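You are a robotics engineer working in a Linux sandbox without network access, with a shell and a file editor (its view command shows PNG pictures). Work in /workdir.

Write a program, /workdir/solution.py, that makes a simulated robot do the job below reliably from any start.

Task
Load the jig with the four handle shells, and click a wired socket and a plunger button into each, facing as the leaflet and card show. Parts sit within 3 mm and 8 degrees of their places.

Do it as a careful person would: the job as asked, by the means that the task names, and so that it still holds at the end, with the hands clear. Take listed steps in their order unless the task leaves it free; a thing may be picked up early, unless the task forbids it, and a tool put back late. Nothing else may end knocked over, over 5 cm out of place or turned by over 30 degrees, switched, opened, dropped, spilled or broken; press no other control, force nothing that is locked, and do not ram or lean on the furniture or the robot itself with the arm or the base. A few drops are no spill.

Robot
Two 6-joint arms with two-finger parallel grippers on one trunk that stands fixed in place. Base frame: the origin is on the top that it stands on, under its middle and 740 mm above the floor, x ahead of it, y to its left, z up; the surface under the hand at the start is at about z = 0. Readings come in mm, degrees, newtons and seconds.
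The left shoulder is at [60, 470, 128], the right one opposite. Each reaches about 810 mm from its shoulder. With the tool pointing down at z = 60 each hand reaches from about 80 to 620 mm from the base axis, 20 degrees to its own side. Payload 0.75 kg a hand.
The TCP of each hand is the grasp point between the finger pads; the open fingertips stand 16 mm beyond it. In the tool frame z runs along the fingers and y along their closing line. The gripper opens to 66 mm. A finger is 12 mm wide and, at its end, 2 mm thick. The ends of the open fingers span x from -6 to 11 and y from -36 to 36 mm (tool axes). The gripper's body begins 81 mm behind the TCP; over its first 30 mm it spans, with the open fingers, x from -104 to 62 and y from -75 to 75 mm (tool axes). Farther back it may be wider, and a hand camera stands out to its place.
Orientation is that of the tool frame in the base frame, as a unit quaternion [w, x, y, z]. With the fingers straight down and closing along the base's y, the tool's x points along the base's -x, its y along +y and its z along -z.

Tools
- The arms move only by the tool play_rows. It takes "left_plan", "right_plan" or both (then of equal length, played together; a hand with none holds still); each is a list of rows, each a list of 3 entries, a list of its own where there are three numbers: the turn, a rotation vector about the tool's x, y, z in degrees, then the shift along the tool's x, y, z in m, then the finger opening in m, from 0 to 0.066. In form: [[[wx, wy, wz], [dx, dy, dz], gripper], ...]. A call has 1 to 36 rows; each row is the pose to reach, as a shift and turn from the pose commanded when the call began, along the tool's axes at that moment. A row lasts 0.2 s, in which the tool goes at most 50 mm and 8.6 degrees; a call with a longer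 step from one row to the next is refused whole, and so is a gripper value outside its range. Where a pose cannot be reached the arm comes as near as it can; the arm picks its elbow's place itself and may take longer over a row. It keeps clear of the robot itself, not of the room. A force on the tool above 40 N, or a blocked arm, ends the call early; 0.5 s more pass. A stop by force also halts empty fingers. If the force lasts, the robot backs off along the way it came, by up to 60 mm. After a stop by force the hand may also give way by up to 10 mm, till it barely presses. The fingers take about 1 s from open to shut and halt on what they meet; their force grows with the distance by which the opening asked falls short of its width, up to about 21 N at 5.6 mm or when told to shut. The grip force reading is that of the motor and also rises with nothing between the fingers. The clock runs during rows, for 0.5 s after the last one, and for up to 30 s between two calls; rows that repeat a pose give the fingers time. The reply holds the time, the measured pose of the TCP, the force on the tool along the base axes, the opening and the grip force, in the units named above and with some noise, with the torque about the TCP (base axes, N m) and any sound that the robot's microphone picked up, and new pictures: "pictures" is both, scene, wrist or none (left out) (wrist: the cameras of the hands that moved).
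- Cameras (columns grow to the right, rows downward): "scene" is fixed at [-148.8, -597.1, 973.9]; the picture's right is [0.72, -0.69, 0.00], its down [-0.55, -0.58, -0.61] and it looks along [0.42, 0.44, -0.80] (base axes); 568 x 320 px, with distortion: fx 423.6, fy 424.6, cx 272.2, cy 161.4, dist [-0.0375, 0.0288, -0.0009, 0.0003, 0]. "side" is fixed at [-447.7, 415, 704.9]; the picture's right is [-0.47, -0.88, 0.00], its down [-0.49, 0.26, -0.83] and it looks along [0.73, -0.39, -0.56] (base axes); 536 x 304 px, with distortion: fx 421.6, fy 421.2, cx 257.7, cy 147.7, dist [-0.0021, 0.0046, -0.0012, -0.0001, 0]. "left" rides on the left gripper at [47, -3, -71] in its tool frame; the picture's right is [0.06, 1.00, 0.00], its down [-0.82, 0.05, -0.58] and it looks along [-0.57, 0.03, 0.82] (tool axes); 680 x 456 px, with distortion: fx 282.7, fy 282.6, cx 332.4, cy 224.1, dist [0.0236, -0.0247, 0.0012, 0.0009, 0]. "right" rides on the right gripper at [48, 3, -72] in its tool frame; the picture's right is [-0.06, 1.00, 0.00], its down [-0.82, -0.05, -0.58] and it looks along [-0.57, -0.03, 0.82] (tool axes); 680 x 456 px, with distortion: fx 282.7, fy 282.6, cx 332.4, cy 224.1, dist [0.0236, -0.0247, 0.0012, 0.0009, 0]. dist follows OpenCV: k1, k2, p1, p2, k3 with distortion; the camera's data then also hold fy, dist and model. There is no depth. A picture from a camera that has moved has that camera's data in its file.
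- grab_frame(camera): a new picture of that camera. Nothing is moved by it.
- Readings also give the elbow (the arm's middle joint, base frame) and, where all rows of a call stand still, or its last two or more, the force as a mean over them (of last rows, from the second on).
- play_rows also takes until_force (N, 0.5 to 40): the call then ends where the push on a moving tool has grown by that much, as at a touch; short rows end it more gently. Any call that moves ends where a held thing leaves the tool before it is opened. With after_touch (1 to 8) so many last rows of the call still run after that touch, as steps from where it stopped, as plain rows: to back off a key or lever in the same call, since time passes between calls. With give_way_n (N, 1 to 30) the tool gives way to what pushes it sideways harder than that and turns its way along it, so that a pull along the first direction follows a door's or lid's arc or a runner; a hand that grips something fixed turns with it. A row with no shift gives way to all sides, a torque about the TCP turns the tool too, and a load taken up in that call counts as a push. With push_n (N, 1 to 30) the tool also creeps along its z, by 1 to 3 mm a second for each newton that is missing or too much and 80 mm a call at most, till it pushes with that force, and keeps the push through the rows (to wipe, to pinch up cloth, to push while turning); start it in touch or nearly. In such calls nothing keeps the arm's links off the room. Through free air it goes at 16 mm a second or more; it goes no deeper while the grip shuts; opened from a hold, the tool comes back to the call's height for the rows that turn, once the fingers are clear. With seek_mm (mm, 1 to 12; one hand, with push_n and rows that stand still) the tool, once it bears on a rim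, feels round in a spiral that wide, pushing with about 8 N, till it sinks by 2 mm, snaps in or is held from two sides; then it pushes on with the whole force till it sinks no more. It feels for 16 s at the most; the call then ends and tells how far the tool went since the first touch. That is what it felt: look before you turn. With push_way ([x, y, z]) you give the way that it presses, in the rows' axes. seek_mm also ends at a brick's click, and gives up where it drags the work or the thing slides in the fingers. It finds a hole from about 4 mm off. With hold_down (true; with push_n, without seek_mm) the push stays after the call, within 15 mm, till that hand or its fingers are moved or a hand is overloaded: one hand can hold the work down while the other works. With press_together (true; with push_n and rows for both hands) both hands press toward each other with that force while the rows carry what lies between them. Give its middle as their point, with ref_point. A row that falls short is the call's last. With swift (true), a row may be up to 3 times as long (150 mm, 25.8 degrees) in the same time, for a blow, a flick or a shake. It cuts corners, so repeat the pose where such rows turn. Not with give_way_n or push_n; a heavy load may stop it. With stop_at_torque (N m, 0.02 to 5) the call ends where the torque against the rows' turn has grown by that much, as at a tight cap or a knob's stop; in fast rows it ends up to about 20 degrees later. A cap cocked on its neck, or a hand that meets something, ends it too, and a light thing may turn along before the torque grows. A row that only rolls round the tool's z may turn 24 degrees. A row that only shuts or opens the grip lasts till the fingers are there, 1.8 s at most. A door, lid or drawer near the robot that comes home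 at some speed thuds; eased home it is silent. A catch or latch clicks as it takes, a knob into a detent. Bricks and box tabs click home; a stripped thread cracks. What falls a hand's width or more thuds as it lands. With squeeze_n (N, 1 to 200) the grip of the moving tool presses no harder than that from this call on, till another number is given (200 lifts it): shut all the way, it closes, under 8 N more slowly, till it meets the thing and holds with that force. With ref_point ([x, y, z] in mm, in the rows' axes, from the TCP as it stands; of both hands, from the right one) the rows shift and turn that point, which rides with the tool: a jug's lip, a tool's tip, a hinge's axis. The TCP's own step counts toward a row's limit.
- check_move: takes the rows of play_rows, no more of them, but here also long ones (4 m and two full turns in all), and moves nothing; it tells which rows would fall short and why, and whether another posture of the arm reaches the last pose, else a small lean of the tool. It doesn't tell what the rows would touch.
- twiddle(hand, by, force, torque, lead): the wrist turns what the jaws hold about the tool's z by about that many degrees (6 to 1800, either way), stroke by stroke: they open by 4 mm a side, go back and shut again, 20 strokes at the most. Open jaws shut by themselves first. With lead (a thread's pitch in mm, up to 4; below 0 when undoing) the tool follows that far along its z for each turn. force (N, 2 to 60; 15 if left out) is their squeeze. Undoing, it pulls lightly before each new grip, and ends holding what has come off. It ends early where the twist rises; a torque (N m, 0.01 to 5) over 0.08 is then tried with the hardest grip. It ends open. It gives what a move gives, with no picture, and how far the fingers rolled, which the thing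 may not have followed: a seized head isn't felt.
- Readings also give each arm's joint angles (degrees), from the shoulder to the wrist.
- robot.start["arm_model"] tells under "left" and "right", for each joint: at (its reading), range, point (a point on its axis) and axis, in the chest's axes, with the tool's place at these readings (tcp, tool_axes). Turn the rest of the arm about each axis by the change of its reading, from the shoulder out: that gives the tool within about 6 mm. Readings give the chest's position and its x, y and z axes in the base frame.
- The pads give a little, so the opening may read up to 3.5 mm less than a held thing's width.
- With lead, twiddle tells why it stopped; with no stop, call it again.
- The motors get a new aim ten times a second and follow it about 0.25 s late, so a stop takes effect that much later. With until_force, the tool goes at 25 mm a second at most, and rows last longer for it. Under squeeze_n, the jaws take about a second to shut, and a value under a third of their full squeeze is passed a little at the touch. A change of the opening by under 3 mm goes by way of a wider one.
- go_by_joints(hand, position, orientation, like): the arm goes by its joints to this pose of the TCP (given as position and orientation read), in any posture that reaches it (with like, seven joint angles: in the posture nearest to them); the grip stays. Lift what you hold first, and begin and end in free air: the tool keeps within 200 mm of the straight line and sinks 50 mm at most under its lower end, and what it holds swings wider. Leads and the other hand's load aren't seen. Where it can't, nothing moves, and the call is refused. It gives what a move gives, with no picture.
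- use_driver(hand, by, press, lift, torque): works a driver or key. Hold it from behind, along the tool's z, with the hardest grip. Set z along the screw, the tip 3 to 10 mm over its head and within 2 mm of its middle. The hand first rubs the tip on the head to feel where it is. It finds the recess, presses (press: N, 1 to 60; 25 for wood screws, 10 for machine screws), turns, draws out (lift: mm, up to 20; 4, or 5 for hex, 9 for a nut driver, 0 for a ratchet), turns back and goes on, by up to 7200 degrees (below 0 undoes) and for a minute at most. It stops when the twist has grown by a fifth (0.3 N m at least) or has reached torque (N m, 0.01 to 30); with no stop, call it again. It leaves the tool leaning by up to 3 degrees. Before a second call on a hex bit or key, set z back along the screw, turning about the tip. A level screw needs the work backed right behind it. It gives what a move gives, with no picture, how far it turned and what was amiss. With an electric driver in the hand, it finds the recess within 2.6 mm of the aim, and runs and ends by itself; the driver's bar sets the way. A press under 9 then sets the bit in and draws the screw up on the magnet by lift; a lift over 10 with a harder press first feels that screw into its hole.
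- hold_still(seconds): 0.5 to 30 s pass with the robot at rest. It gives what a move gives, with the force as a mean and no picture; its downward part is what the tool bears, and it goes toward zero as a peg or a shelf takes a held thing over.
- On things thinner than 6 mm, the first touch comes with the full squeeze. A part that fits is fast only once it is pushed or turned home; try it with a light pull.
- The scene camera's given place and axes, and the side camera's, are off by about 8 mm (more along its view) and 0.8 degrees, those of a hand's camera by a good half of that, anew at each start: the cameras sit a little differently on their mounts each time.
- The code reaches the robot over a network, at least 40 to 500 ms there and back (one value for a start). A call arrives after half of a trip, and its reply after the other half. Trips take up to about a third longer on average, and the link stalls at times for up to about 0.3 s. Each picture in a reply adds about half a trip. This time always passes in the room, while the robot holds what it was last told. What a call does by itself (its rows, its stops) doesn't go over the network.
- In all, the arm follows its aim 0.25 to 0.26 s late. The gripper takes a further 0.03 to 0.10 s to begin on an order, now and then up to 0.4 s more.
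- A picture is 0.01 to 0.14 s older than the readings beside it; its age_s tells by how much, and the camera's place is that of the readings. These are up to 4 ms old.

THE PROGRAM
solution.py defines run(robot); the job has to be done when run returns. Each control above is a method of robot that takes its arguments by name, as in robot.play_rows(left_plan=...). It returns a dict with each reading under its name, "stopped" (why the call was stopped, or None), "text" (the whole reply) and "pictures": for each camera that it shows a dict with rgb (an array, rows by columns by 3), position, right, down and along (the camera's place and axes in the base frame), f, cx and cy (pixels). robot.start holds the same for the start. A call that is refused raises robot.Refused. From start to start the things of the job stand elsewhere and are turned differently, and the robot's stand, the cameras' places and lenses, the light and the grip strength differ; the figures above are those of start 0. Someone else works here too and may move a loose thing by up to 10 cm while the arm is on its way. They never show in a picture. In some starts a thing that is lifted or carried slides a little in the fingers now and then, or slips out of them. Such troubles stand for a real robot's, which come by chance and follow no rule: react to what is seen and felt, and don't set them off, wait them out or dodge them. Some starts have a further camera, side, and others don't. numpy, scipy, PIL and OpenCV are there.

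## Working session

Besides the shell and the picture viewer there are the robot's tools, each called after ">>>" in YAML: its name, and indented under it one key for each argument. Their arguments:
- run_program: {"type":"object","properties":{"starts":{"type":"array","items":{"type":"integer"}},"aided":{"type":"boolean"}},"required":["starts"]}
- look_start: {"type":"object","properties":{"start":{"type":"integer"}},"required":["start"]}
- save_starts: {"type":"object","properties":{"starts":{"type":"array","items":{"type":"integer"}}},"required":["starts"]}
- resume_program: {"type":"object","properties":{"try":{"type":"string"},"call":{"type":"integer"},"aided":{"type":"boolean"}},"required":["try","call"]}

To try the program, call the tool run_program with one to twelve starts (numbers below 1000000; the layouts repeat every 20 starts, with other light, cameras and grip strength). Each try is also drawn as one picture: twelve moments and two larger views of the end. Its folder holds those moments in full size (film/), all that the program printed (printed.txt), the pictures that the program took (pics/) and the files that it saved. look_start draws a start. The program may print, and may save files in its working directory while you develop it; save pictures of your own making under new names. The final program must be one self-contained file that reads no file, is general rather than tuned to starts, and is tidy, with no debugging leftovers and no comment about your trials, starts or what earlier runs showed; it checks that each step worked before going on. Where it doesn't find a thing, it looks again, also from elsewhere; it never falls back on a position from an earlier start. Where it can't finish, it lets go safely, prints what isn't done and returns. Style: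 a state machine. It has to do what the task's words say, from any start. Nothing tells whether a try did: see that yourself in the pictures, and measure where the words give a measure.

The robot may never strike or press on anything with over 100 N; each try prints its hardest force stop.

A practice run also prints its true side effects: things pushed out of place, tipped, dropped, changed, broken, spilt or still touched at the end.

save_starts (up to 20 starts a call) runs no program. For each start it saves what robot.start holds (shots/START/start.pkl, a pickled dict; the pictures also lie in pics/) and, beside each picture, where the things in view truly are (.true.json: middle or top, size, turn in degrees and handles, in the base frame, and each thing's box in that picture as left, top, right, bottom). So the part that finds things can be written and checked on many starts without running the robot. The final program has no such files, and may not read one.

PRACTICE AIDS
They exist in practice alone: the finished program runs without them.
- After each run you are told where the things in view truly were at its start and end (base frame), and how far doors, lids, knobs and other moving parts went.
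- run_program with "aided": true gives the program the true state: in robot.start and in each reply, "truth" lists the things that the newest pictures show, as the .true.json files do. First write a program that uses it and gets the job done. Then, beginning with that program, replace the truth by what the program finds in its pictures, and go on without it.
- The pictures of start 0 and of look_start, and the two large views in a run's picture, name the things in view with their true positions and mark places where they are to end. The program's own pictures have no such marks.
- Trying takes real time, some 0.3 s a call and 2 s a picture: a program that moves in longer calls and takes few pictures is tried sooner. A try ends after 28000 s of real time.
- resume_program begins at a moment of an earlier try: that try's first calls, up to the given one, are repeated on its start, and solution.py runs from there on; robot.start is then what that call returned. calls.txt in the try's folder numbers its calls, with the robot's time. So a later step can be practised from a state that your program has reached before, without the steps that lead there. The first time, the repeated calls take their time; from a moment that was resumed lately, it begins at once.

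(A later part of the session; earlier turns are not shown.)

>>> run_program:
  starts: [62,63,64,66,67,69,70,71,73,77,78,79]

```text
start 62: the simulator could not run this start; take another

start 63: the program ran to its end; ended at 3164 s after 1772 calls; force stops 0; side effects: none; picture: runs/023_start63/film.png
truly, at the start (base frame, mm): handle shell middle [579.0, 374.0, 14.0], turned -79.0 degrees; handle shell middle [275.0, 386.0, 24.0], turned 1.0 degrees; handle shell middle [180.0, 146.0, 14.0], turned -33.0 degrees; handle shell middle [400.0, 210.0, 21.0], turned -27.0 degrees; wired socket middle [247.0, -260.0, 8.0], turned -78.0 degrees; plunger button middle [233.0, -189.0, 10.0], turned 175.0 degrees; wired socket middle [489.0, -70.0, 2.0], turned 154.0 degrees; plunger button middle [213.0, -160.0, 10.0], turned -81.0 degrees; wired socket middle [203.0, -121.0, 2.0], turned 118.0 degrees; plunger button middle [468.0, 2.0, 10.0], turned -128.0 degrees; wired socket middle [492.0, -273.0, 17.0], turned -138.0 degrees; plunger button middle [421.0, 96.0, 10.0], turned -86.0 degrees; long parts block middle [379.0, -224.0, 14.0], turned -100.0 degrees; narrow foam tray middle [343.0, 378.0, 8.0], turned -81.0 degrees; leaflet middle [650.0, 50.0, 133.0], turned -92.0 degrees; detail card middle [616.0, -341.0, 133.0], turned -80.0 degrees
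truly, at the end (base frame, mm): handle shell middle [341.0, 431.0, 28.0], turned 178.0 degrees; handle shell middle [317.0, 164.0, 24.0], turned 0.0 degrees; handle shell middle [318.0, -54.0, 24.0], turned 0.0 degrees; handle shell middle [318.0, 20.0, 24.0], turned 0.0 degrees; wired socket middle [327.0, 25.0, 20.0], turned -2.0 degrees; plunger button middle [337.0, 6.0, 21.0], turned 0.0 degrees; wired socket middle [327.0, 169.0, 20.0], turned -2.0 degrees; plunger button middle [338.0, -67.0, 21.0], turned 1.0 degrees; plunger button middle [340.0, 73.0, 20.0], turned 0.0 degrees; wired socket middle [327.0, -49.0, 20.0], turned 1.0 degrees; plunger button middle [337.0, 150.0, 21.0], turned 1.0 degrees; narrow foam tray middle [343.0, 378.0, 8.0], turned -81.0 degrees; long parts block middle [379.0, -224.0, 14.0], turned -100.0 degrees; detail card middle [616.0, -341.0, 133.0], turned -80.0 degrees; leaflet middle [650.0, 50.0, 133.0], turned -92.0 degrees
press: the wired socket doesn't click
press: the plunger button doesn't click

start 64: the simulator could not run this start; take another

start 66: the program ran to its end; ended at 2882 s after 1293 calls; force stops 0; side effects: none; picture: runs/023_start66/film.png
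truly, at the start (base frame, mm): handle shell middle [65.0, 103.0, 14.0], turned -178.0 degrees; handle shell middle [485.0, 258.0, 14.0], turned 125.0 degrees; handle shell middle [292.0, 134.0, 19.0], turned 2.0 degrees; handle shell middle [359.0, 235.0, 24.0], turned -92.0 degrees; wired socket middle [326.0, -229.0, 2.0], turned 148.0 degrees; plunger button middle [251.0, -226.0, 10.0], turned 60.0 degrees; wired socket middle [322.0, -94.0, 3.0], turned -143.0 degrees; plunger button middle [348.0, -78.0, 10.0], turned -94.0 degrees; wired socket middle [46.0, -334.0, 2.0], turned 36.0 degrees; plunger button middle [396.0, -289.0, 10.0], turned -102.0 degrees; wired socket middle [364.0, -193.0, 2.0], turned -27.0 degrees; plunger button middle [239.0, -400.0, 10.0], turned -40.0 degrees; leaflet middle [511.0, -45.0, 133.0], turned -90.0 degrees; narrow foam tray middle [257.0, 230.0, 8.0], turned -88.0 degrees; long parts block middle [232.0, -304.0, 14.0], turned -93.0 degrees; detail card middle [559.0, -418.0, 133.0], turned -89.0 degrees
truly, at the end (base frame, mm): handle shell middle [218.0, -152.0, 24.0], turned 0.0 degrees; handle shell middle [217.0, 63.0, 24.0], turned 0.0 degrees; handle shell middle [217.0, -82.0, 24.0], turned 0.0 degrees; handle shell middle [218.0, -8.0, 24.0], turned 0.0 degrees; wired socket middle [227.0, -4.0, 20.0], turned -1.0 degrees; plunger button middle [237.0, -22.0, 21.0], turned 1.0 degrees; wired socket middle [317.0, -88.0, 3.0], turned -148.0 degrees; plunger button middle [237.0, 49.0, 21.0], turned -1.0 degrees; wired socket middle [226.0, -77.0, 20.0], turned -2.0 degrees; wired socket middle [226.0, 67.0, 20.0], turned 0.0 degrees; plunger button middle [237.0, -166.0, 21.0], turned -1.0 degrees; detail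 card middle [559.0, -418.0, 133.0], turned -89.0 degrees; long parts block middle [232.0, -304.0, 14.0], turned -93.0 degrees; narrow foam tray middle [257.0, 232.0, 8.0], turned -88.0 degrees
pick: the wired socket is not gripped as it should be
pick: there is no way to handle a wired socket where it is
pick: there is no way to handle a wired socket where it is
pick: there is no way to handle a wired socket where it is
pick: there is no way to handle a wired socket where it is
pick: there is no way to handle a wired socket where it is
pick: there is no way to handle a wired socket where it is
look: a place can't be looked at
insert: the plunger button has slid too far in the fingers
Not done: nest 1 has no wired socket

start 67: the simulator could not run this start; take another

start 69: the program ran to its end; ended at 3238 s after 1645 calls; force stops 0; side effects: none; picture: runs/023_start69/film.png
truly, at the start (base frame, mm): handle shell middle [133.0, -38.0, 14.0], turned -1.0 degrees; handle shell middle [320.0, 305.0, 24.0], turned -94.0 degrees; handle shell middle [458.0, 116.0, 14.0], turned -104.0 degrees; handle shell middle [396.0, 313.0, 24.0], turned 72.0 degrees; wired socket middle [161.0, -109.0, 2.0], turned -43.0 degrees; plunger button middle [342.0, -370.0, 10.0], turned -37.0 degrees; wired socket middle [223.0, -85.0, 2.0], turned 73.0 degrees; plunger button middle [403.0, -110.0, 4.0], turned -78.0 degrees; wired socket middle [394.0, -370.0, 2.0], turned -98.0 degrees; plunger button middle [488.0, 7.0, 10.0], turned 35.0 degrees; wired socket middle [210.0, -323.0, 2.0], turned -72.0 degrees; plunger button middle [166.0, -199.0, 10.0], turned 174.0 degrees; long parts block middle [332.0, -254.0, 14.0], turned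 -93.0 degrees; narrow foam tray middle [354.0, 301.0, 8.0], turned -91.0 degrees; leaflet middle [650.0, 31.0, 133.0], turned -90.0 degrees; detail card middle [574.0, -426.0, 133.0], turned -76.0 degrees
truly, at the end (base frame, mm): handle shell middle [317.0, -103.0, 24.0], turned 0.0 degrees; handle shell middle [317.0, 41.0, 24.0], turned 0.0 degrees; handle shell middle [316.0, -31.0, 24.0], turned 0.0 degrees; handle shell middle [316.0, 113.0, 24.0], turned 0.0 degrees; wired socket middle [325.0, 117.0, 20.0], turned 2.0 degrees; plunger button middle [336.0, -44.0, 21.0], turned 1.0 degrees; wired socket middle [286.0, 112.0, 18.0], turned 6.0 degrees; plunger button middle [336.0, -116.0, 21.0], turned 4.0 degrees; wired socket middle [325.0, -26.0, 20.0], turned 2.0 degrees; plunger button middle [336.0, 99.0, 21.0], turned 0.0 degrees; wired socket middle [326.0, 46.0, 20.0], turned 0.0 degrees; plunger button middle [337.0, 27.0, 21.0], turned 0.0 degrees; narrow foam tray middle [354.0, 302.0, 8.0], turned -91.0 degrees; detail card middle [574.0, -426.0, 133.0], turned -76.0 degrees; long parts block middle [332.0, -254.0, 14.0], turned -93.0 degrees
pick: the handle shell is not where it was
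press: the wired socket doesn't click
pick: there is no way to handle a wired socket where it is
pick: there is no way to handle a wired socket where it is
pick: there is no way to handle a wired socket where it is
pick: there is no way to handle a wired socket where it is
pick: there is no way to handle a wired socket where it is
pick: there is no way to handle a wired socket where it is
Not done: nest 1 has no wired socket

start 70: the program ran to its end; ended at 3657 s after 1711 calls; force stops 0; side effects: jig shell2 is still touched; picture: runs/023_start70/film.png
truly, at the start (base frame, mm): handle shell middle [158.0, -39.0, 19.0], turned -122.0 degrees; handle shell middle [174.0, 104.0, 21.0], turned -154.0 degrees; handle shell middle [392.0, 108.0, 14.0], turned -150.0 degrees; handle shell middle [383.0, 275.0, 24.0], turned -84.0 degrees; wired socket middle [412.0, -257.0, 2.0], turned -58.0 degrees; plunger button middle [116.0, -258.0, 10.0], turned -103.0 degrees; wired socket middle [171.0, -225.0, 14.0], turned 150.0 degrees; plunger button middle [112.0, -147.0, 10.0], turned 141.0 degrees; wired socket middle [414.0, -42.0, 2.0], turned 12.0 degrees; plunger button middle [365.0, -156.0, 10.0], turned 149.0 degrees; wired socket middle [306.0, -394.0, 2.0], turned -85.0 degrees; plunger button middle [232.0, -266.0, 22.0], turned 75.0 degrees; long parts block middle [236.0, -260.0, 14.0], turned -93.0 degrees; leaflet middle [588.0, -33.0, 133.0], turned -86.0 degrees; narrow foam tray middle [283.0, 256.0, 8.0], turned -80.0 degrees; detail card middle [542.0, -456.0, 133.0], turned -87.0 degrees
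truly, at the end (base frame, mm): handle shell middle [267.0, -153.0, 24.0], turned 0.0 degrees; handle shell middle [268.0, -81.0, 24.0], turned 0.0 degrees; handle shell middle [302.0, 23.0, 174.0], turned 120.0 degrees; handle shell middle [266.0, 63.0, 24.0], turned -1.0 degrees; wired socket middle [277.0, -76.0, 20.0], turned 0.0 degrees; plunger button middle [116.0, -258.0, 10.0], turned -103.0 degrees; wired socket middle [308.0, 20.0, 165.0], turned -58.0 degrees; plunger button middle [112.0, -147.0, 10.0], turned 141.0 degrees; wired socket middle [276.0, 67.0, 20.0], turned 1.0 degrees; plunger button middle [365.0, -156.0, 10.0], turned 149.0 degrees; wired socket middle [276.0, -148.0, 20.0], turned -2.0 degrees; plunger button middle [241.0, -271.0, 16.0], turned 75.0 degrees; leaflet middle [588.0, -33.0, 133.0], turned -86.0 degrees; narrow foam tray middle [283.0, 256.0, 8.0], turned -80.0 degrees; long parts block middle [232.0, -262.0, 14.0], turned -94.0 degrees
press: the wired socket doesn't click
insert: the wired socket doesn't go into its place
insert: the wired socket doesn't go into its place
insert: the wired socket doesn't go into its place

start 71: the program ran to its end; ended at 2742 s after 1535 calls; force stops 0; side effects: none; picture: runs/023_start71/film.png
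truly, at the start (base frame, mm): handle shell middle [328.0, 164.0, 24.0], turned -156.0 degrees; handle shell middle [213.0, 95.0, 19.0], turned 107.0 degrees; handle shell middle [276.0, 335.0, 24.0], turned 152.0 degrees; handle shell middle [504.0, 374.0, 14.0], turned 43.0 degrees; wired socket middle [286.0, 49.0, 16.0], turned -55.0 degrees; plunger button middle [364.0, 18.0, 20.0], turned -113.0 degrees; wired socket middle [447.0, -268.0, 8.0], turned -19.0 degrees; plunger button middle [300.0, -183.0, 10.0], turned 93.0 degrees; wired socket middle [236.0, -333.0, 2.0], turned -142.0 degrees; plunger button middle [205.0, -159.0, 10.0], turned 117.0 degrees; plunger button middle [361.0, -12.0, 20.0], turned 108.0 degrees; narrow foam tray middle [274.0, 323.0, 8.0], turned -101.0 degrees; long parts block middle [356.0, -299.0, 14.0], turned -89.0 degrees; leaflet middle [625.0, -3.0, 133.0], turned -90.0 degrees
truly, at the end (base frame, mm): handle shell middle [318.0, -103.0, 24.0], turned 0.0 degrees; handle shell middle [318.0, -31.0, 24.0], turned 0.0 degrees; handle shell middle [317.0, 40.0, 24.0], turned 0.0 degrees; handle shell middle [317.0, 114.0, 24.0], turned 0.0 degrees; wired socket middle [327.0, 119.0, 20.0], turned -2.0 degrees; plunger button middle [337.0, 100.0, 21.0], turned 1.0 degrees; wired socket middle [295.0, -30.0, 20.0], turned -61.0 degrees; plunger button middle [338.0, -117.0, 21.0], turned -1.0 degrees; wired socket middle [327.0, -27.0, 20.0], turned 3.0 degrees; plunger button middle [337.0, -45.0, 21.0], turned 0.0 degrees; wired socket middle [327.0, 45.0, 20.0], turned 0.0 degrees; plunger button middle [337.0, 27.0, 21.0], turned 0.0 degrees; narrow foam tray middle [274.0, 323.0, 8.0], turned -101.0 degrees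; long parts block middle [356.0, -299.0, 14.0], turned -89.0 degrees; detail card middle [618.0, -401.0, 133.0], turned -69.0 degrees
press: the wired socket doesn't click
press: the wired socket doesn't click
pick: there is no way to handle a wired socket where it is
pick: there is no way to handle a wired socket where it is
pick: there is no way to handle a wired socket where it is
pick: there is no way to handle a wired socket where it is
pick: there is no way to handle a wired socket where it is
pick: there is no way to handle a wired socket where it is
Not done: nest 1 has no wired socket

start 73: the simulator could not run this start; take another

start 77: the program did not end by itself; ended at 128 s after 83 calls; force stops 0; side effects: none; picture: runs/023_start77/film.png
truly, at the start (base frame, mm): handle shell middle [201.0, 68.0, 19.0], turned 169.0 degrees; handle shell middle [111.0, 250.0, 14.0], turned -102.0 degrees; handle shell middle [436.0, 159.0, 14.0], turned -84.0 degrees; handle shell middle [392.0, 439.0, 14.0], turned 9.0 degrees; wired socket middle [201.0, -121.0, 2.0], turned -78.0 degrees; plunger button middle [342.0, -54.0, 20.0], turned 144.0 degrees; wired socket middle [213.0, -78.0, 8.0], turned 68.0 degrees; plunger button middle [437.0, -120.0, 10.0], turned 6.0 degrees; wired socket middle [285.0, 42.0, 14.0], turned -86.0 degrees; plunger button middle [327.0, -3.0, 20.0], turned -81.0 degrees; wired socket middle [475.0, 25.0, 2.0], turned -153.0 degrees; plunger button middle [420.0, -309.0, 10.0], turned 99.0 degrees; narrow foam tray middle [288.0, 320.0, 8.0], turned -81.0 degrees; long parts block middle [332.0, -204.0, 14.0], turned -93.0 degrees; leaflet middle [630.0, 51.0, 133.0], turned -91.0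 degrees; detail card middle [551.0, -326.0, 133.0], turned -83.0 degrees
truly, at the end (base frame, mm): handle shell middle [201.0, 68.0, 19.0], turned 169.0 degrees; handle shell middle [111.0, 250.0, 14.0], turned -102.0 degrees; handle shell middle [436.0, 159.0, 14.0], turned -84.0 degrees; handle shell middle [392.0, 439.0, 14.0], turned 9.0 degrees; wired socket middle [201.0, -121.0, 2.0], turned -78.0 degrees; plunger button middle [342.0, -54.0, 20.0], turned 144.0 degrees; wired socket middle [213.0, -78.0, 8.0], turned 68.0 degrees; plunger button middle [437.0, -120.0, 10.0], turned 6.0 degrees; wired socket middle [285.0, 42.0, 14.0], turned -86.0 degrees; plunger button middle [327.0, -3.0, 20.0], turned -81.0 degrees; wired socket middle [475.0, 25.0, 2.0], turned -153.0 degrees; plunger button middle [420.0, -309.0, 10.0], turned 99.0 degrees; narrow foam tray middle [288.0, 320.0, 8.0], turned -81.0 degrees; detail card middle [551.0, -326.0, 133.0], turned -83.0 degrees; long parts block middle [332.0, -204.0, 14.0], turned -93.0 degrees; leaflet middle [630.0, 51.0, 133.0], turned -91.0 degrees

start 78: the simulator could not run this start; take another

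start 79: the simulator could not run this start; take another
```

```bash
cd /workdir; ls; wc -l src/*; ls runs | tail -20; cat build.sh
```

```text
build.sh
dev
pics
runs
shots
solution.py
src
start0
v
   187 src/a_geometry.py
   133 src/b_models.py
   265 src/c_vision.py
   219 src/d_arm.py
   163 src/e_rig.py
   157 src/f_site.py
   122 src/g_find.py
   137 src/h_kinds.py
   122 src/i_bench.py
   226 src/j_plan.py
   523 src/k_job.py
  2254 total
016_start45
016_start48
017_start45
018_start45
019_start45
020_start45
021_start45
022_start45
023_start62
023_start63
023_start64
023_start66
023_start67
023_start69
023_start70
023_start71
023_start73
023_start77
023_start78
023_start79
#!/bin/bash
# ./build.sh dev | final
cd /workdir
if [ "$1" = final ]; then cat src/[a-y]_*.py | grep -v '# DEV$' > solution.py; else cat src/[a-y]_*.py dev/rec.py > solution.py; fi
python -m py_compile solution.py && rm -rf __pycache__ && wc -l solution.py
```

```bash
cd /workdir; cat src/k_job*
```

```text
# --------------------------------------------------------------------------- the job

# Tool poses from which a hand camera sees its half of the table: x, y, z, yaw and pitch.
STATIONS = ((320, 340, 250, -90, 15), (360, 460, 250, -90, 0), (440, 380, 250, 180, 30),
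            (360, 180, 250, 150, 30), (280, 60, 250, 150, 15), (320, 60, 250, 30, 30),
            (40, 180, 250, 0, 30), (-40, 180, 250, 30, 0))
DITHER = ((0, 0), (0, 0), (0, 0.7), (0, -0.7), (0.8, 0), (-0.8, 0))
POKES = ((0, 0), (0.7, -0.6), (0, 0), (-0.3, -0.9))
LEANS = ((0, 0, 0.5, 0, 0, 0), (0, 0, 1.8, -3, -5, -2), (0, 0, 1.5, 0, -12, 0), (0, 0, 1.5, 8, -4, 0))
MOST_SURVEYS, MOST_FAILURES, MOST_STEPS = 7, 7, 500


class Job:
    """The state machine: each state is a method that does one step and returns the next state."""

    def __init__(self, robot):
        self.robot = robot
        self.sounds = collections.Counter()
        self.arms = [Arm(robot, side, self.sounds) for side in ("left", "right")]
        self.rig, self.pilot, self.bench = Rig(self.arms), Pilot(self.arms), Bench(self.arms)
        self.kinds = [Shell(), Socket(), Button()]
        self.random = np.random.default_rng(0)
        self.surveys = self.inspections = 0
        self.doubtful = False
        # The part at hand, its nest, whether it only goes aside, and its pose in the fingers.
        self.part = self.nest = self.aside = self.plan = self.held = self.seat = None

    def run(self):
        state = self.survey
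        for _ in range(MOST_STEPS):
            state = note(self, state)  # DEV
            try:
                state = state()
            except Exception as trouble:
                print(f"{state.__name__}: {trouble}")
                say('TROUBLE', trouble, '' if isinstance(trouble, Trouble) else traceback.format_exc())  # DEV
                state = self.recover
            if state is None:
                break
        self.finish()

    # ----------------------------------------------------------------------- looking

    def view_of(self, point, distance, earlier=(), arms=None, spare=14):
        """A picture of a point, from another side than the earlier ones."""
        relief = self.bench.relief()
        for choice in (arms, arms, None, None):
            with contextlib.suppress(Unreachable):
                arm, tool = self.pilot.viewpoint(point, distance, relief, [view.eye for view in earlier],
                                                 choice, spare)
                if arm.opening < WIDE:
                    self.pilot.clear(arm)
                    arm.grip(WIDE)
                self.pilot.travel(arm, tool, relief)
                return arm.photograph()
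        raise Trouble("a place can't be looked at")

    def tour(self, arm):
        """Pictures of an arm's half of the table. The first tour also calibrates on the fingers."""
        views, relief = [], self.bench.relief()
        for x, y, z, yaw, pitch in STATIONS:
            dx, dy, turned = self.random.uniform(-25, 25, 3) * (self.surveys > 1)
            tool = move(x + dx, arm.sign * y + dy, z) @ pointing(arm.sign * yaw + turned, pitch)
            with contextlib.suppress(Unreachable):
                self.pilot.travel(arm, tool, relief)
                if not views and self.surveys == 1:
                    arm.grip(14)
                    self.rig.see_fingers(arm.photograph())
                if arm.opening < WIDE:
                    arm.grip(WIDE)
                views.append(arm.photograph())
        for view in views[3:] + views[:3]:
            if self.rig.sightings_of(arm, fingers=True) < 4:
                self.rig.see_fingers(view)
        return views

    def calibrate(self, views):
        """Calibrate on the jig, from afar and then from nearby. Returns the added views."""
        rest = views
        for _ in range(3):
            rest = [view for view in rest if self.rig.see_jig(view) is None]
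        if min(self.rig.sightings_of(arm) for arm in self.arms) < 2:
            raise Trouble("the jig isn't seen well enough")
        for view in views:
            view.update()
        self.bench.place_fixtures(self.rig.jig, views)
        close = []
        for arm in self.arms[::-1]:
            for y in (-20, 40, 100):
                with contextlib.suppress(Trouble):
                    point = apply(self.rig.jig, [0, arm.sign * y, 0])
                    close.append(self.view_of(point, 165, close[-2:], [arm]))
                    self.rig.see_jig(close[-1])
        say('rig', self.rig.values, [(self.rig.sightings_of(a), self.rig.sightings_of(a, True)) for a in self.arms])  # DEV
        return close

    def survey(self):
        """Look at the whole table and find all that is loose on it."""
        self.surveys += 1
        self.part, self.doubtful, bench = None, False, self.bench
        views = [view for arm in self.arms for view in self.tour(arm)]
        if len(views) < 4:
            raise Trouble("the table can't be looked at")
        if bench.jig is None:
            views += self.calibrate(views)
        else:
            places = [ghost for _, ghost in bench.ghosts[-2:]] + [bench.nest(k)[:3, 3] for k in (0, 3)]
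            for place in places:
                with contextlib.suppress(Trouble):
                    views.append(self.view_of(place, 220, views[-1:]))
        for view in views:
            view.update()
        bench.place_fixtures(self.rig.jig, views)
        before = [part for part in bench.loose if part.nest is None]
        bench.loose = [part for part in bench.loose if part not in before]
        for kind in self.kinds:
            bench.gather(kind, views)
        for old in before:
            part = bench.same_as(old.kind, old.centre)
            if part in bench.loose:
                part.failures, part.put_at, part.fitted = old.failures, old.put_at, old.fitted
            elif bench.lacks(old.kind):
                bench.loose.append(old)
        for t in bench.fixtures.values(): say('  fixture', t.centre, round(yaw_of(t.pose)))  # DEV
        for p in bench.loose: say('  part', p.kind.name, brief(p))  # DEV
        return self.choose

    def wanting(self, kind):
        """The nests that still want a part of this kind."""
        if kind.crown is None:
            return [k for k, shell in enumerate(self.bench.nests) if shell is None]
        taken = [part.nest for part in self.bench.loose if part.kind is kind]
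        return [k for k, shell in enumerate(self.bench.nests)
                if shell and kind not in shell.fitted and k not in taken]

    def choose(self):
        """Shells come first, then sockets, then buttons; what is in their way goes aside."""
        bench = self.bench
        self.part = self.plan = None
        if bench.jig is None:
            return self.survey if self.surveys < MOST_SURVEYS else None
        if self.surveys < (MOST_SURVEYS if self.doubtful else 2 * any(map(bench.lacks, self.kinds))):
            return self.survey
        usable = [part for part in bench.loose if part.failures < MOST_FAILURES]
        for part in usable:
            if part.nest is not None:
                self.part, self.nest, self.aside = part, part.nest, False
                return self.check_seat
        for kind in self.kinds:
            nests, parts = self.wanting(kind), [part for part in usable if part.kind is kind]
            if nests and not parts and self.surveys < MOST_SURVEYS:
                return self.survey
            if not nests or not parts:
                continue
            for part in usable if kind.crown is None else ():
                if part.kind.crown is not None and bench.crowds_jig(part) and part.failures < 3:
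                    rank = sum(other.kind is part.kind and other.centre[1] > part.centre[1] for other in usable)
                    self.part, self.nest, self.aside = part, max(len(NEST_YS) - 1 - rank, 0), True
                    return self.look
            middle = np.mean([part.centre for part in parts], 0)
            self.nest = max(nests, key=lambda k: norm(bench.nest(k)[:3, 3] - middle) - 60 * bench.misses[k])
            seat = Thing(kind.body, bench.nest(self.nest) @ kind.seat)
            self.part = min(parts, key=lambda part: abs(part.centre[1] - seat.centre[1])
                            + 150 * part.failures - 400 * bench.crowds_jig(part))
            blockers = [part for part in usable
                        if seat.distance_to(apply(part.pose, part.body.skin(8.0))) < 5]
            if blockers and self.part not in blockers:
                self.part = blockers[0]
            self.aside = self.part.kind is not kind
            return self.look
        return self.inspect

    def look(self):
        """Find the chosen part exactly, in close views."""
        part, bench, views = self.part, self.bench, []
        kind, arms = part.kind, Planner(bench, self.pilot, part, self.nest).likely_arms()
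        for wanted in (None, 0.5, 0.42, 0.3):
            views.append(self.view_of(part.centre, kind.distance, views, arms, kind.radius))
            fit = wanted and bench.relocate(part, views, 30 + int(3 * kind.blur))
            if fit: say('  look', brief(Thing(part.body, fit.pose)), 'score %.2f n %d' % (fit.score, fit.count), 'moved', twist_of(inv(part.pose) @ fit.pose))  # DEV
            if fit and fit.score > wanted:
                part.pose = fit.pose
                bench.settle(part, 0.5)
                bench.refine(part, views)
                return self.pick
            if len(views) == 3 and not fit:
                break
        return self.search

    def search(self):
        """The part is not where it was: look around there, and failing that everywhere."""
        part, views = self.part, []
        part.failures += 1
        for _ in range(3):
            views.append(self.view_of(part.centre, 250, views))
        fit = self.bench.relocate(part, views, 150)
        if fit is not None and norm(apply(fit.pose, part.body.centre) - part.centre) > 15:
            part.pose = fit.pose
            return self.choose
        self.bench.loose.remove(part)
        self.bench.ghosts.append((part.kind, part.centre))
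        return self.survey if self.surveys < MOST_SURVEYS else self.choose

    def see_held(self):
        """Find the part between the fingers, where it may have slid. Returns the picture."""
        arm, part = self.plan.arm, self.part
        view = arm.photograph()
        if arm.width < self.plan.width / 2 - 0.5:
            raise Trouble(f"the {part.kind.name} is no longer in the fingers")
        closing = np.abs(self.held[1, :3])
        spreads = np.r_[0.7 - 0.45 * closing, 0.8 + 2.2 * closing]
        fit = part.kind.fit(arm.tool @ self.held, [view], (), spreads, (6, 4, 2.5, 1.5))
        first = fit.score  # DEV
        if fit.score < 0.36:
            along, out, turned = combinations((-3, 0, 3), (-2, 1, 4), (-14, 0, 14))
            slides = move(along, 0, out) @ move(*TIP) @ turn(Y, turned) @ move(*-TIP)
            fits = [part.kind.fit(arm.tool @ slide @ self.held, [view], (), spreads) for slide in slides]
            other = max(fits, key=Fit.merit)
            fit = other if other.score > fit.score + 0.2 and other.count > 0.75 * fit.count else fit
        say('  held %.2f %.2f n %d w %.1f' % (first, fit.score, fit.count, arm.width), twist_of(inv(arm.tool @ self.held) @ fit.pose), 'tip', apply(inv(fit.pose) @ arm.tool, TIP))  # DEV
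        if fit.score > 0.3:
            self.held = inv(arm.tool) @ fit.pose
        part.pose = arm.tool @ self.held
        return view

    def see_nest(self, view, nest):
        """Where a nest lies in a view; this takes out what the calibration misses there."""
        jig = self.bench.jig.pose
        fit = Fit(JIG, jig, [view], (7, 4, 2.5, 2), (jig, (1, 1, 0.4, 0.1, 0.1, 0.15)),
                  self.bench.parts(), jig_edges, 6, 0.01)
        say('  jig %.2f n %d' % (fit.score, fit.count), twist_of(inv(self.bench.nest(nest)) @ fit.pose @ move(y=NEST_YS[nest])))  # DEV
        return (fit.pose if fit.score > 0.45 and fit.count > 40 else jig) @ move(y=NEST_YS[nest])

    def see_shell(self, view, nest, spreads):
        """A nest's pose in a view, and the fit of the shell in it."""
        place, shell = self.see_nest(view, nest), self.bench.nests[nest]
        screens = [self.bench.jig] + self.bench.parts(without=shell) + shell.contents()
        fit = shell.kind.fit(place, [view], screens, spreads)
        say('  shell %.2f n %d' % (fit.score, fit.count), twist_of(inv(place) @ fit.pose))  # DEV
        return place, fit

    def shell_in(self, view, nest):
        """The pose of a shell that sits in its nest, with the little play that it has there."""
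        place, fit = self.see_shell(view, nest, (0.2, 0.2, 0.05, 0.05, 0.05, 0.2))
        return fit.pose if fit.score > 0.28 else place

    def sits_well(self, nest):
        """Whether the shell of a nest is seen in it, from one side or another."""
        views = []
        for _ in range(3):
            views.append(self.view_of(apply(self.bench.nest(nest), SHELL.centre), 170, views, None, 45))
            place, fit = self.see_shell(views[-1], nest, (1.5, 1.5, 0.7, 1.5, 1.5, 1.5))
            if fit.score > 0.36 and (np.abs(twist_of(inv(place) @ fit.pose)) < (2, 2, 2, 3.5, 2.5, 3)).all():
                return True
        return False

    # ----------------------------------------------------------------------- handling

    def pick(self):
        part, bench = self.part, self.bench
        planner = Planner(bench, self.pilot, part, self.nest)
        self.plan = plan = planner.plan(map(planner.offer, self.arms), self.aside)
        say('  plan', told(plan, part))  # DEV
        arm, kind = plan.arm, part.kind
        self.pilot.clear(arm)
        arm.grip(plan.opening)
        goal = part.pose @ plan.grasp
        self.pilot.travel(arm, goal @ move(z=-kind.hover - 12), bench.relief(), onward=goal)
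        arm.glide(goal @ move(z=6 - kind.hover))
        fit = kind.fit(part.pose, [arm.photograph()], bench.screens(part.centre, part),
                       (0.5, 0.5, 0.5, 0.8, 0.8, 0.8), (8, 5, 3, 2, 1.5))
        say('  hover %.2f n %d' % (fit.score, fit.count), apply(fit.pose, part.body.centre) - part.centre, twist_of(inv(part.pose) @ fit.pose)[3:])  # DEV
        if fit.score < 0.3:
            raise Trouble(f"the {kind.name} is not where it was")
        part.pose = fit.pose
        goal = part.pose @ plan.grasp
        with self.pilot.heading_for(arm, goal):
            arm.glide(goal @ move(z=-0.6 * kind.hover))
            arm.glide(goal @ move(z=-0.36 * kind.hover))
            arm.settle(goal @ move(z=-0.36 * kind.hover), 0.8, 2.5, 3)
            arm.glide(goal @ move(z=-3), learn=False)
            arm.creep(-arm.miss(goal @ move(z=-0.6)))
            arm.settle(goal, 0.8, 0.8, 3)
        miss = twist_of(move(*-TIP) @ inv(goal) @ arm.tool @ move(*TIP))
        if norm(miss[:3]) > 0.12 * kind.radius + 0.5:
            raise Trouble(f"the fingers don't get around the {kind.name}")
        arm.grip(0)
        say('  grasp miss', miss[:3], 'width', arm.width)  # DEV
        if not plan.width - 3 < arm.width < plan.width + 1.2:
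            arm.grip(max(plan.opening, arm.width + 5))
            raise Trouble(f"the {kind.name} is not gripped as it should be")
        self.held = inv(plan.grasp @ move(miss[0], 0, miss[2]))
        arm.lift(8)
        self.pilot.clear(arm)
        self.see_held()
        return self.carry

    def carry(self):
        """Take the part over its place, which is planned anew if the grip no longer suits it."""
        part, plan, bench = self.part, self.plan, self.bench
        grasp = inv(self.held)
        planner = Planner(bench, self.pilot, part, self.nest)
        if not planner.still_suits(plan, grasp):
            offer = Offer(plan.arm, grasp[None], [plan.width], np.array([plan.opening]), np.zeros(1))
            self.plan = plan = planner.plan([offer], self.aside, 1.3)
            say('  replan', told(plan, part))  # DEV
        goal = plan.place @ grasp
        load = apply(self.held, part.body.feet)
        self.pilot.travel(plan.arm, move(z=part.kind.hover) @ goal, planner.relief, load, goal)
        return self.set_down if plan.nest is None else self.insert

    def let_go(self, spare):
        """Open the fingers by so much and draw them back."""
        arm = self.plan.arm
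        self.part.pose, self.held = arm.tool @ self.held, None
        arm.grip(arm.width + spare)
        try:
            arm.glide(move(z=4) @ arm.tool @ move(z=-self.part.kind.hover / 2), learn=False)
        except Unreachable:
            self.pilot.clear(arm)

    def set_down(self):
        """Put the part on the table, to grip it anew."""
        arm, part, kind = self.plan.arm, self.part, self.part.kind
        self.see_held()
        goal = self.plan.place @ inv(self.held)
        hand = apply(goal, fingers(round(arm.width)).corners)[:, 2].min()
        goal = move(z=max(-hand, 0)) @ goal
        for height in (14, 7, 3, 0.5, -0.8):
            arm.glide(move(z=height) @ goal, learn=height > 2)
        say('  down', twist_of(inv(self.plan.place) @ arm.tool @ self.held)[:3])  # DEV
        self.let_go(max(self.plan.opening - arm.width, 8))
        rests = [move(*part.pose[:2, 3]) @ turn(Z, yaw) @ lowered(rest[0], part.body)
                 for rest in kind.rests for yaw in range(0, 360, 3)]
        part.pose = rests[angle_between(np.array(rests), part.pose).argmin()]
        part.put_at.append(part.centre)
        part.failures += len(part.put_at) > 3
        return self.choose if self.aside or len(part.put_at) > 3 else self.look

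    def aim(self):
        """Find the held part and its seat in one picture."""
        view, kind, nest = self.see_held(), self.part.kind, self.plan.nest
        self.seat = (self.see_nest if kind.crown is None else self.shell_in)(view, nest) @ kind.seat
        if kind.misfit(inv(self.held)) > 1.4:
            raise Trouble(f"the {kind.name} has slid too far in the fingers")
        return self.seat @ inv(self.held)

    def insert(self):
        """Lower the part into its seat; where it lands on a rim, lift it and aim again."""
        arm, kind = self.plan.arm, self.part.kind
        goal = self.aim()
        self.sounds.clear()
        with self.pilot.heading_for(arm, goal):
            for offset in DITHER[:kind.attempts]:
                for height in (kind.mouth + 12, kind.mouth + 5):
                    arm.glide(move(z=height) @ goal)
                self.aim()
                goal = self.seat @ move(*offset) @ inv(self.held)
                arm.creep(-arm.miss(move(z=kind.mouth + 2) @ goal))
                arm.creep(-arm.miss(move(z=kind.mouth) @ goal))
                arm.settle(move(z=kind.mouth) @ goal, kind.capture, 1.6, 6)
                drop = arm.miss(goal)[2] + 1
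                for _ in range(3):
                    say('   at', twist_of(inv(self.seat) @ arm.tool @ self.held)[:3], self.sounds['snap'])  # DEV
                    arm.creep(-drop / 3 * Z)
                for _ in range(kind.shoves):
                    say('   at', twist_of(inv(self.seat) @ arm.tool @ self.held)[:3], self.sounds['snap'])  # DEV
                    if not self.sounds["snap"]:
                        arm.shove(2.5)
                say('   end', twist_of(inv(self.seat) @ arm.tool @ self.held)[:3], self.sounds['snap'])  # DEV
                if self.sounds["snap"] or (inv(self.seat) @ arm.tool @ self.held)[2, 3] < kind.sunk:
                    self.part.nest = None if kind.crown is None else self.nest
                    self.let_go(kind.release)
                    return self.check_shell if kind.crown is None else self.press
                arm.glide(move(z=kind.mouth + 19) @ goal, learn=False)
        self.bench.misses[self.plan.nest] += 1
        self.bench.ghosts.append((None, self.seat[:3, 3]))
        self.doubtful = kind.crown is None
        raise Trouble(f"the {kind.name} doesn't go into its place")

    def has_clicked(self):
        return self.sounds["snap"] > self.sounds["pop"]

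    def press(self):
        """Press the part until it is heard to click; its neighbour too, if something came loose."""
        part, shell = self.part, self.bench.nests[self.nest]
        part.pose = shell.pose @ part.kind.seat
        for offset in POKES:
            for kind in [part.kind] + shell.fitted * (self.sounds["pop"] > 0):
                if not self.has_clicked():
                    self.poke(kind, offset)
        if not self.has_clicked():
            raise Trouble(f"the {part.kind.name} doesn't click")
        self.bench.loose.remove(part)
        shell.fitted.append(part.kind)
        return self.choose

    def poke(self, kind, offset):
        """One light push from straight above; a push with any drag tilts the part."""
        arm, attitude = Planner(self.bench, self.pilot, self.part, self.nest).presser()

        def tool_on(shell):
            return move(*apply(shell @ kind.seat, kind.crown + [*offset, 0])) @ attitude @ move(*-TIP)

        goal = tool_on(self.bench.nest(self.nest))
        if norm(arm.miss(goal)[:2]) > 6 or angle_between(arm.tool, goal) > 30:
            self.pilot.travel(arm, move(z=26) @ goal, self.bench.relief(), onward=goal)
        with self.pilot.heading_for(arm, goal):
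            arm.glide(move(z=21) @ goal)
            if arm.opening != kind.straddle:
                arm.grip(kind.straddle)
            arm.glide(move(z=14) @ goal)
            goal = tool_on(self.shell_in(arm.photograph(), self.nest))
            arm.glide(move(z=7) @ goal)
            arm.settle(move(z=6) @ goal, 0.45, 2, 6)
            arm.creep(-arm.miss(move(z=3) @ goal))
            for depth in (arm.miss(goal)[2] + 1.5, 2.5, 3):
                say('   press', np.r_[(inv(self.bench.nest(self.nest))[:3, :3] @ arm.miss(goal))], self.sounds['snap'], arm.side)  # DEV
                if not self.has_clicked():
                    arm.creep(-depth * Z)
            say('   press', np.r_[(inv(self.bench.nest(self.nest))[:3, :3] @ arm.miss(goal))], self.sounds['snap'], arm.side)  # DEV
            arm.lift(12)

    def check_seat(self):
        """See whether a part that hasn't clicked still stands in its seat."""
        part, kind, views = self.part, self.part.kind, []
        for _ in range(3):
            views.append(self.view_of(apply(part.pose, kind.crown), 140, views, None, 8))
            shell = self.shell_in(views[-1], self.nest)
            fits = [kind.fit(shell @ kind.seat @ nudge(np.array(lean, float)), views[-1:], [Thing(SHELL, shell)],
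                             (1, 1, 1, 5, 5, 5), (7, 4, 2.5, 1.5)) for lean in LEANS]
            fit = max(fits, key=Fit.merit)
            say('  seated %.2f n %d' % (fit.score, fit.count), twist_of(inv(shell @ kind.seat) @ fit.pose))  # DEV
            if fit.score > 0.45 and fit.count > 40:
                part.pose = fit.pose
                if part.failures % 4 < 3:
                    return self.press
                part.nest = None
                return self.pick
        part.nest = None
        return self.look

    def check_shell(self):
        """A shell that only waits in another nest stays among the loose parts."""
        bench, part, nest = self.bench, self.part, self.plan.nest
        part.pose = bench.nest(nest)
        if nest != self.nest:
            part.put_at.append(part.centre)
            return self.look
        bench.loose.remove(part)
        bench.nests[nest] = part
        if not self.sits_well(nest):
            self.unseat(nest)
        return self.choose

    def unseat(self, nest):
        shell, self.bench.nests[nest] = self.bench.nests[nest], None
        print(f"the shell doesn't sit in nest {nest + 1}")
        shell.failures += 1
        self.bench.loose.append(shell)

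    def inspect(self):
        """At the end, see that all shells still sit in their nests."""
        self.inspections += 1
        amiss = [k for k, shell in enumerate(self.bench.nests) if shell and not self.sits_well(k)]
        for nest in amiss:
            self.unseat(nest)
        return self.choose if amiss and self.inspections < 4 else None

    def recover(self):
        """After trouble: rise, put down what is still held, and choose again."""
        part = self.part
        if part is not None:
            part.failures += 1
        if self.held is not None:
            arm = self.plan.arm
            arm.grip(0)
            part.pose = arm.tool @ self.held
            if arm.width < self.plan.width / 2 - 0.5:
                self.lose()
            elif part.failures > MOST_FAILURES + 1:
                self.put_down_here()
        for arm in self.arms:
            self.pilot.clear(arm)
        if self.held is None:
            return self.choose
        self.aside, self.plan = True, self.plan._replace(place=None)
        return self.carry

    def lose(self):
        """The part has left the fingers: it may have dropped into its seat, or else below them."""
        part, self.held = self.part, None
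        seat = self.bench.nest(self.nest) @ part.kind.seat
        if part.kind.crown is not None and self.bench.nests[self.nest] and norm((part.pose - seat)[:2, 3]) < 8:
            part.pose, part.nest = seat, self.nest
            self.sounds.clear()
        else:
            part.pose = lowered(part.pose, part.body)

    def put_down_here(self):
        """Lower the held part onto whatever is below it, and let go."""
        arm = self.plan.arm
        with contextlib.suppress(Trouble):
            points = np.vstack([apply(self.held, self.part.body.feet), finger_cloud(round(arm.width))])
            arm.lift(1 - self.bench.relief(without=self.part).gap(arm.tool, points, 1))
        self.let_go(8)

    def finish(self):
        """Let go, move the hands clear and tell what isn't done."""
        with contextlib.suppress(Trouble, self.robot.Refused):
            if self.held is not None:
                self.put_down_here()
        for arm in self.arms:
            with contextlib.suppress(Trouble, self.robot.Refused):
                self.pilot.clear(arm)
                self.pilot.park(arm, self.bench.relief())
        missing = [f"nest {k + 1} has no {kind.name}" for k, shell in enumerate(self.bench.nests)
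                   for kind in self.kinds if shell is None or kind not in [shell.kind] + shell.fitted]
        print("Not done: " + "; ".join(missing) if missing else "All four shells are loaded and fitted.")


def run(robot):
    Job(robot).run()
```

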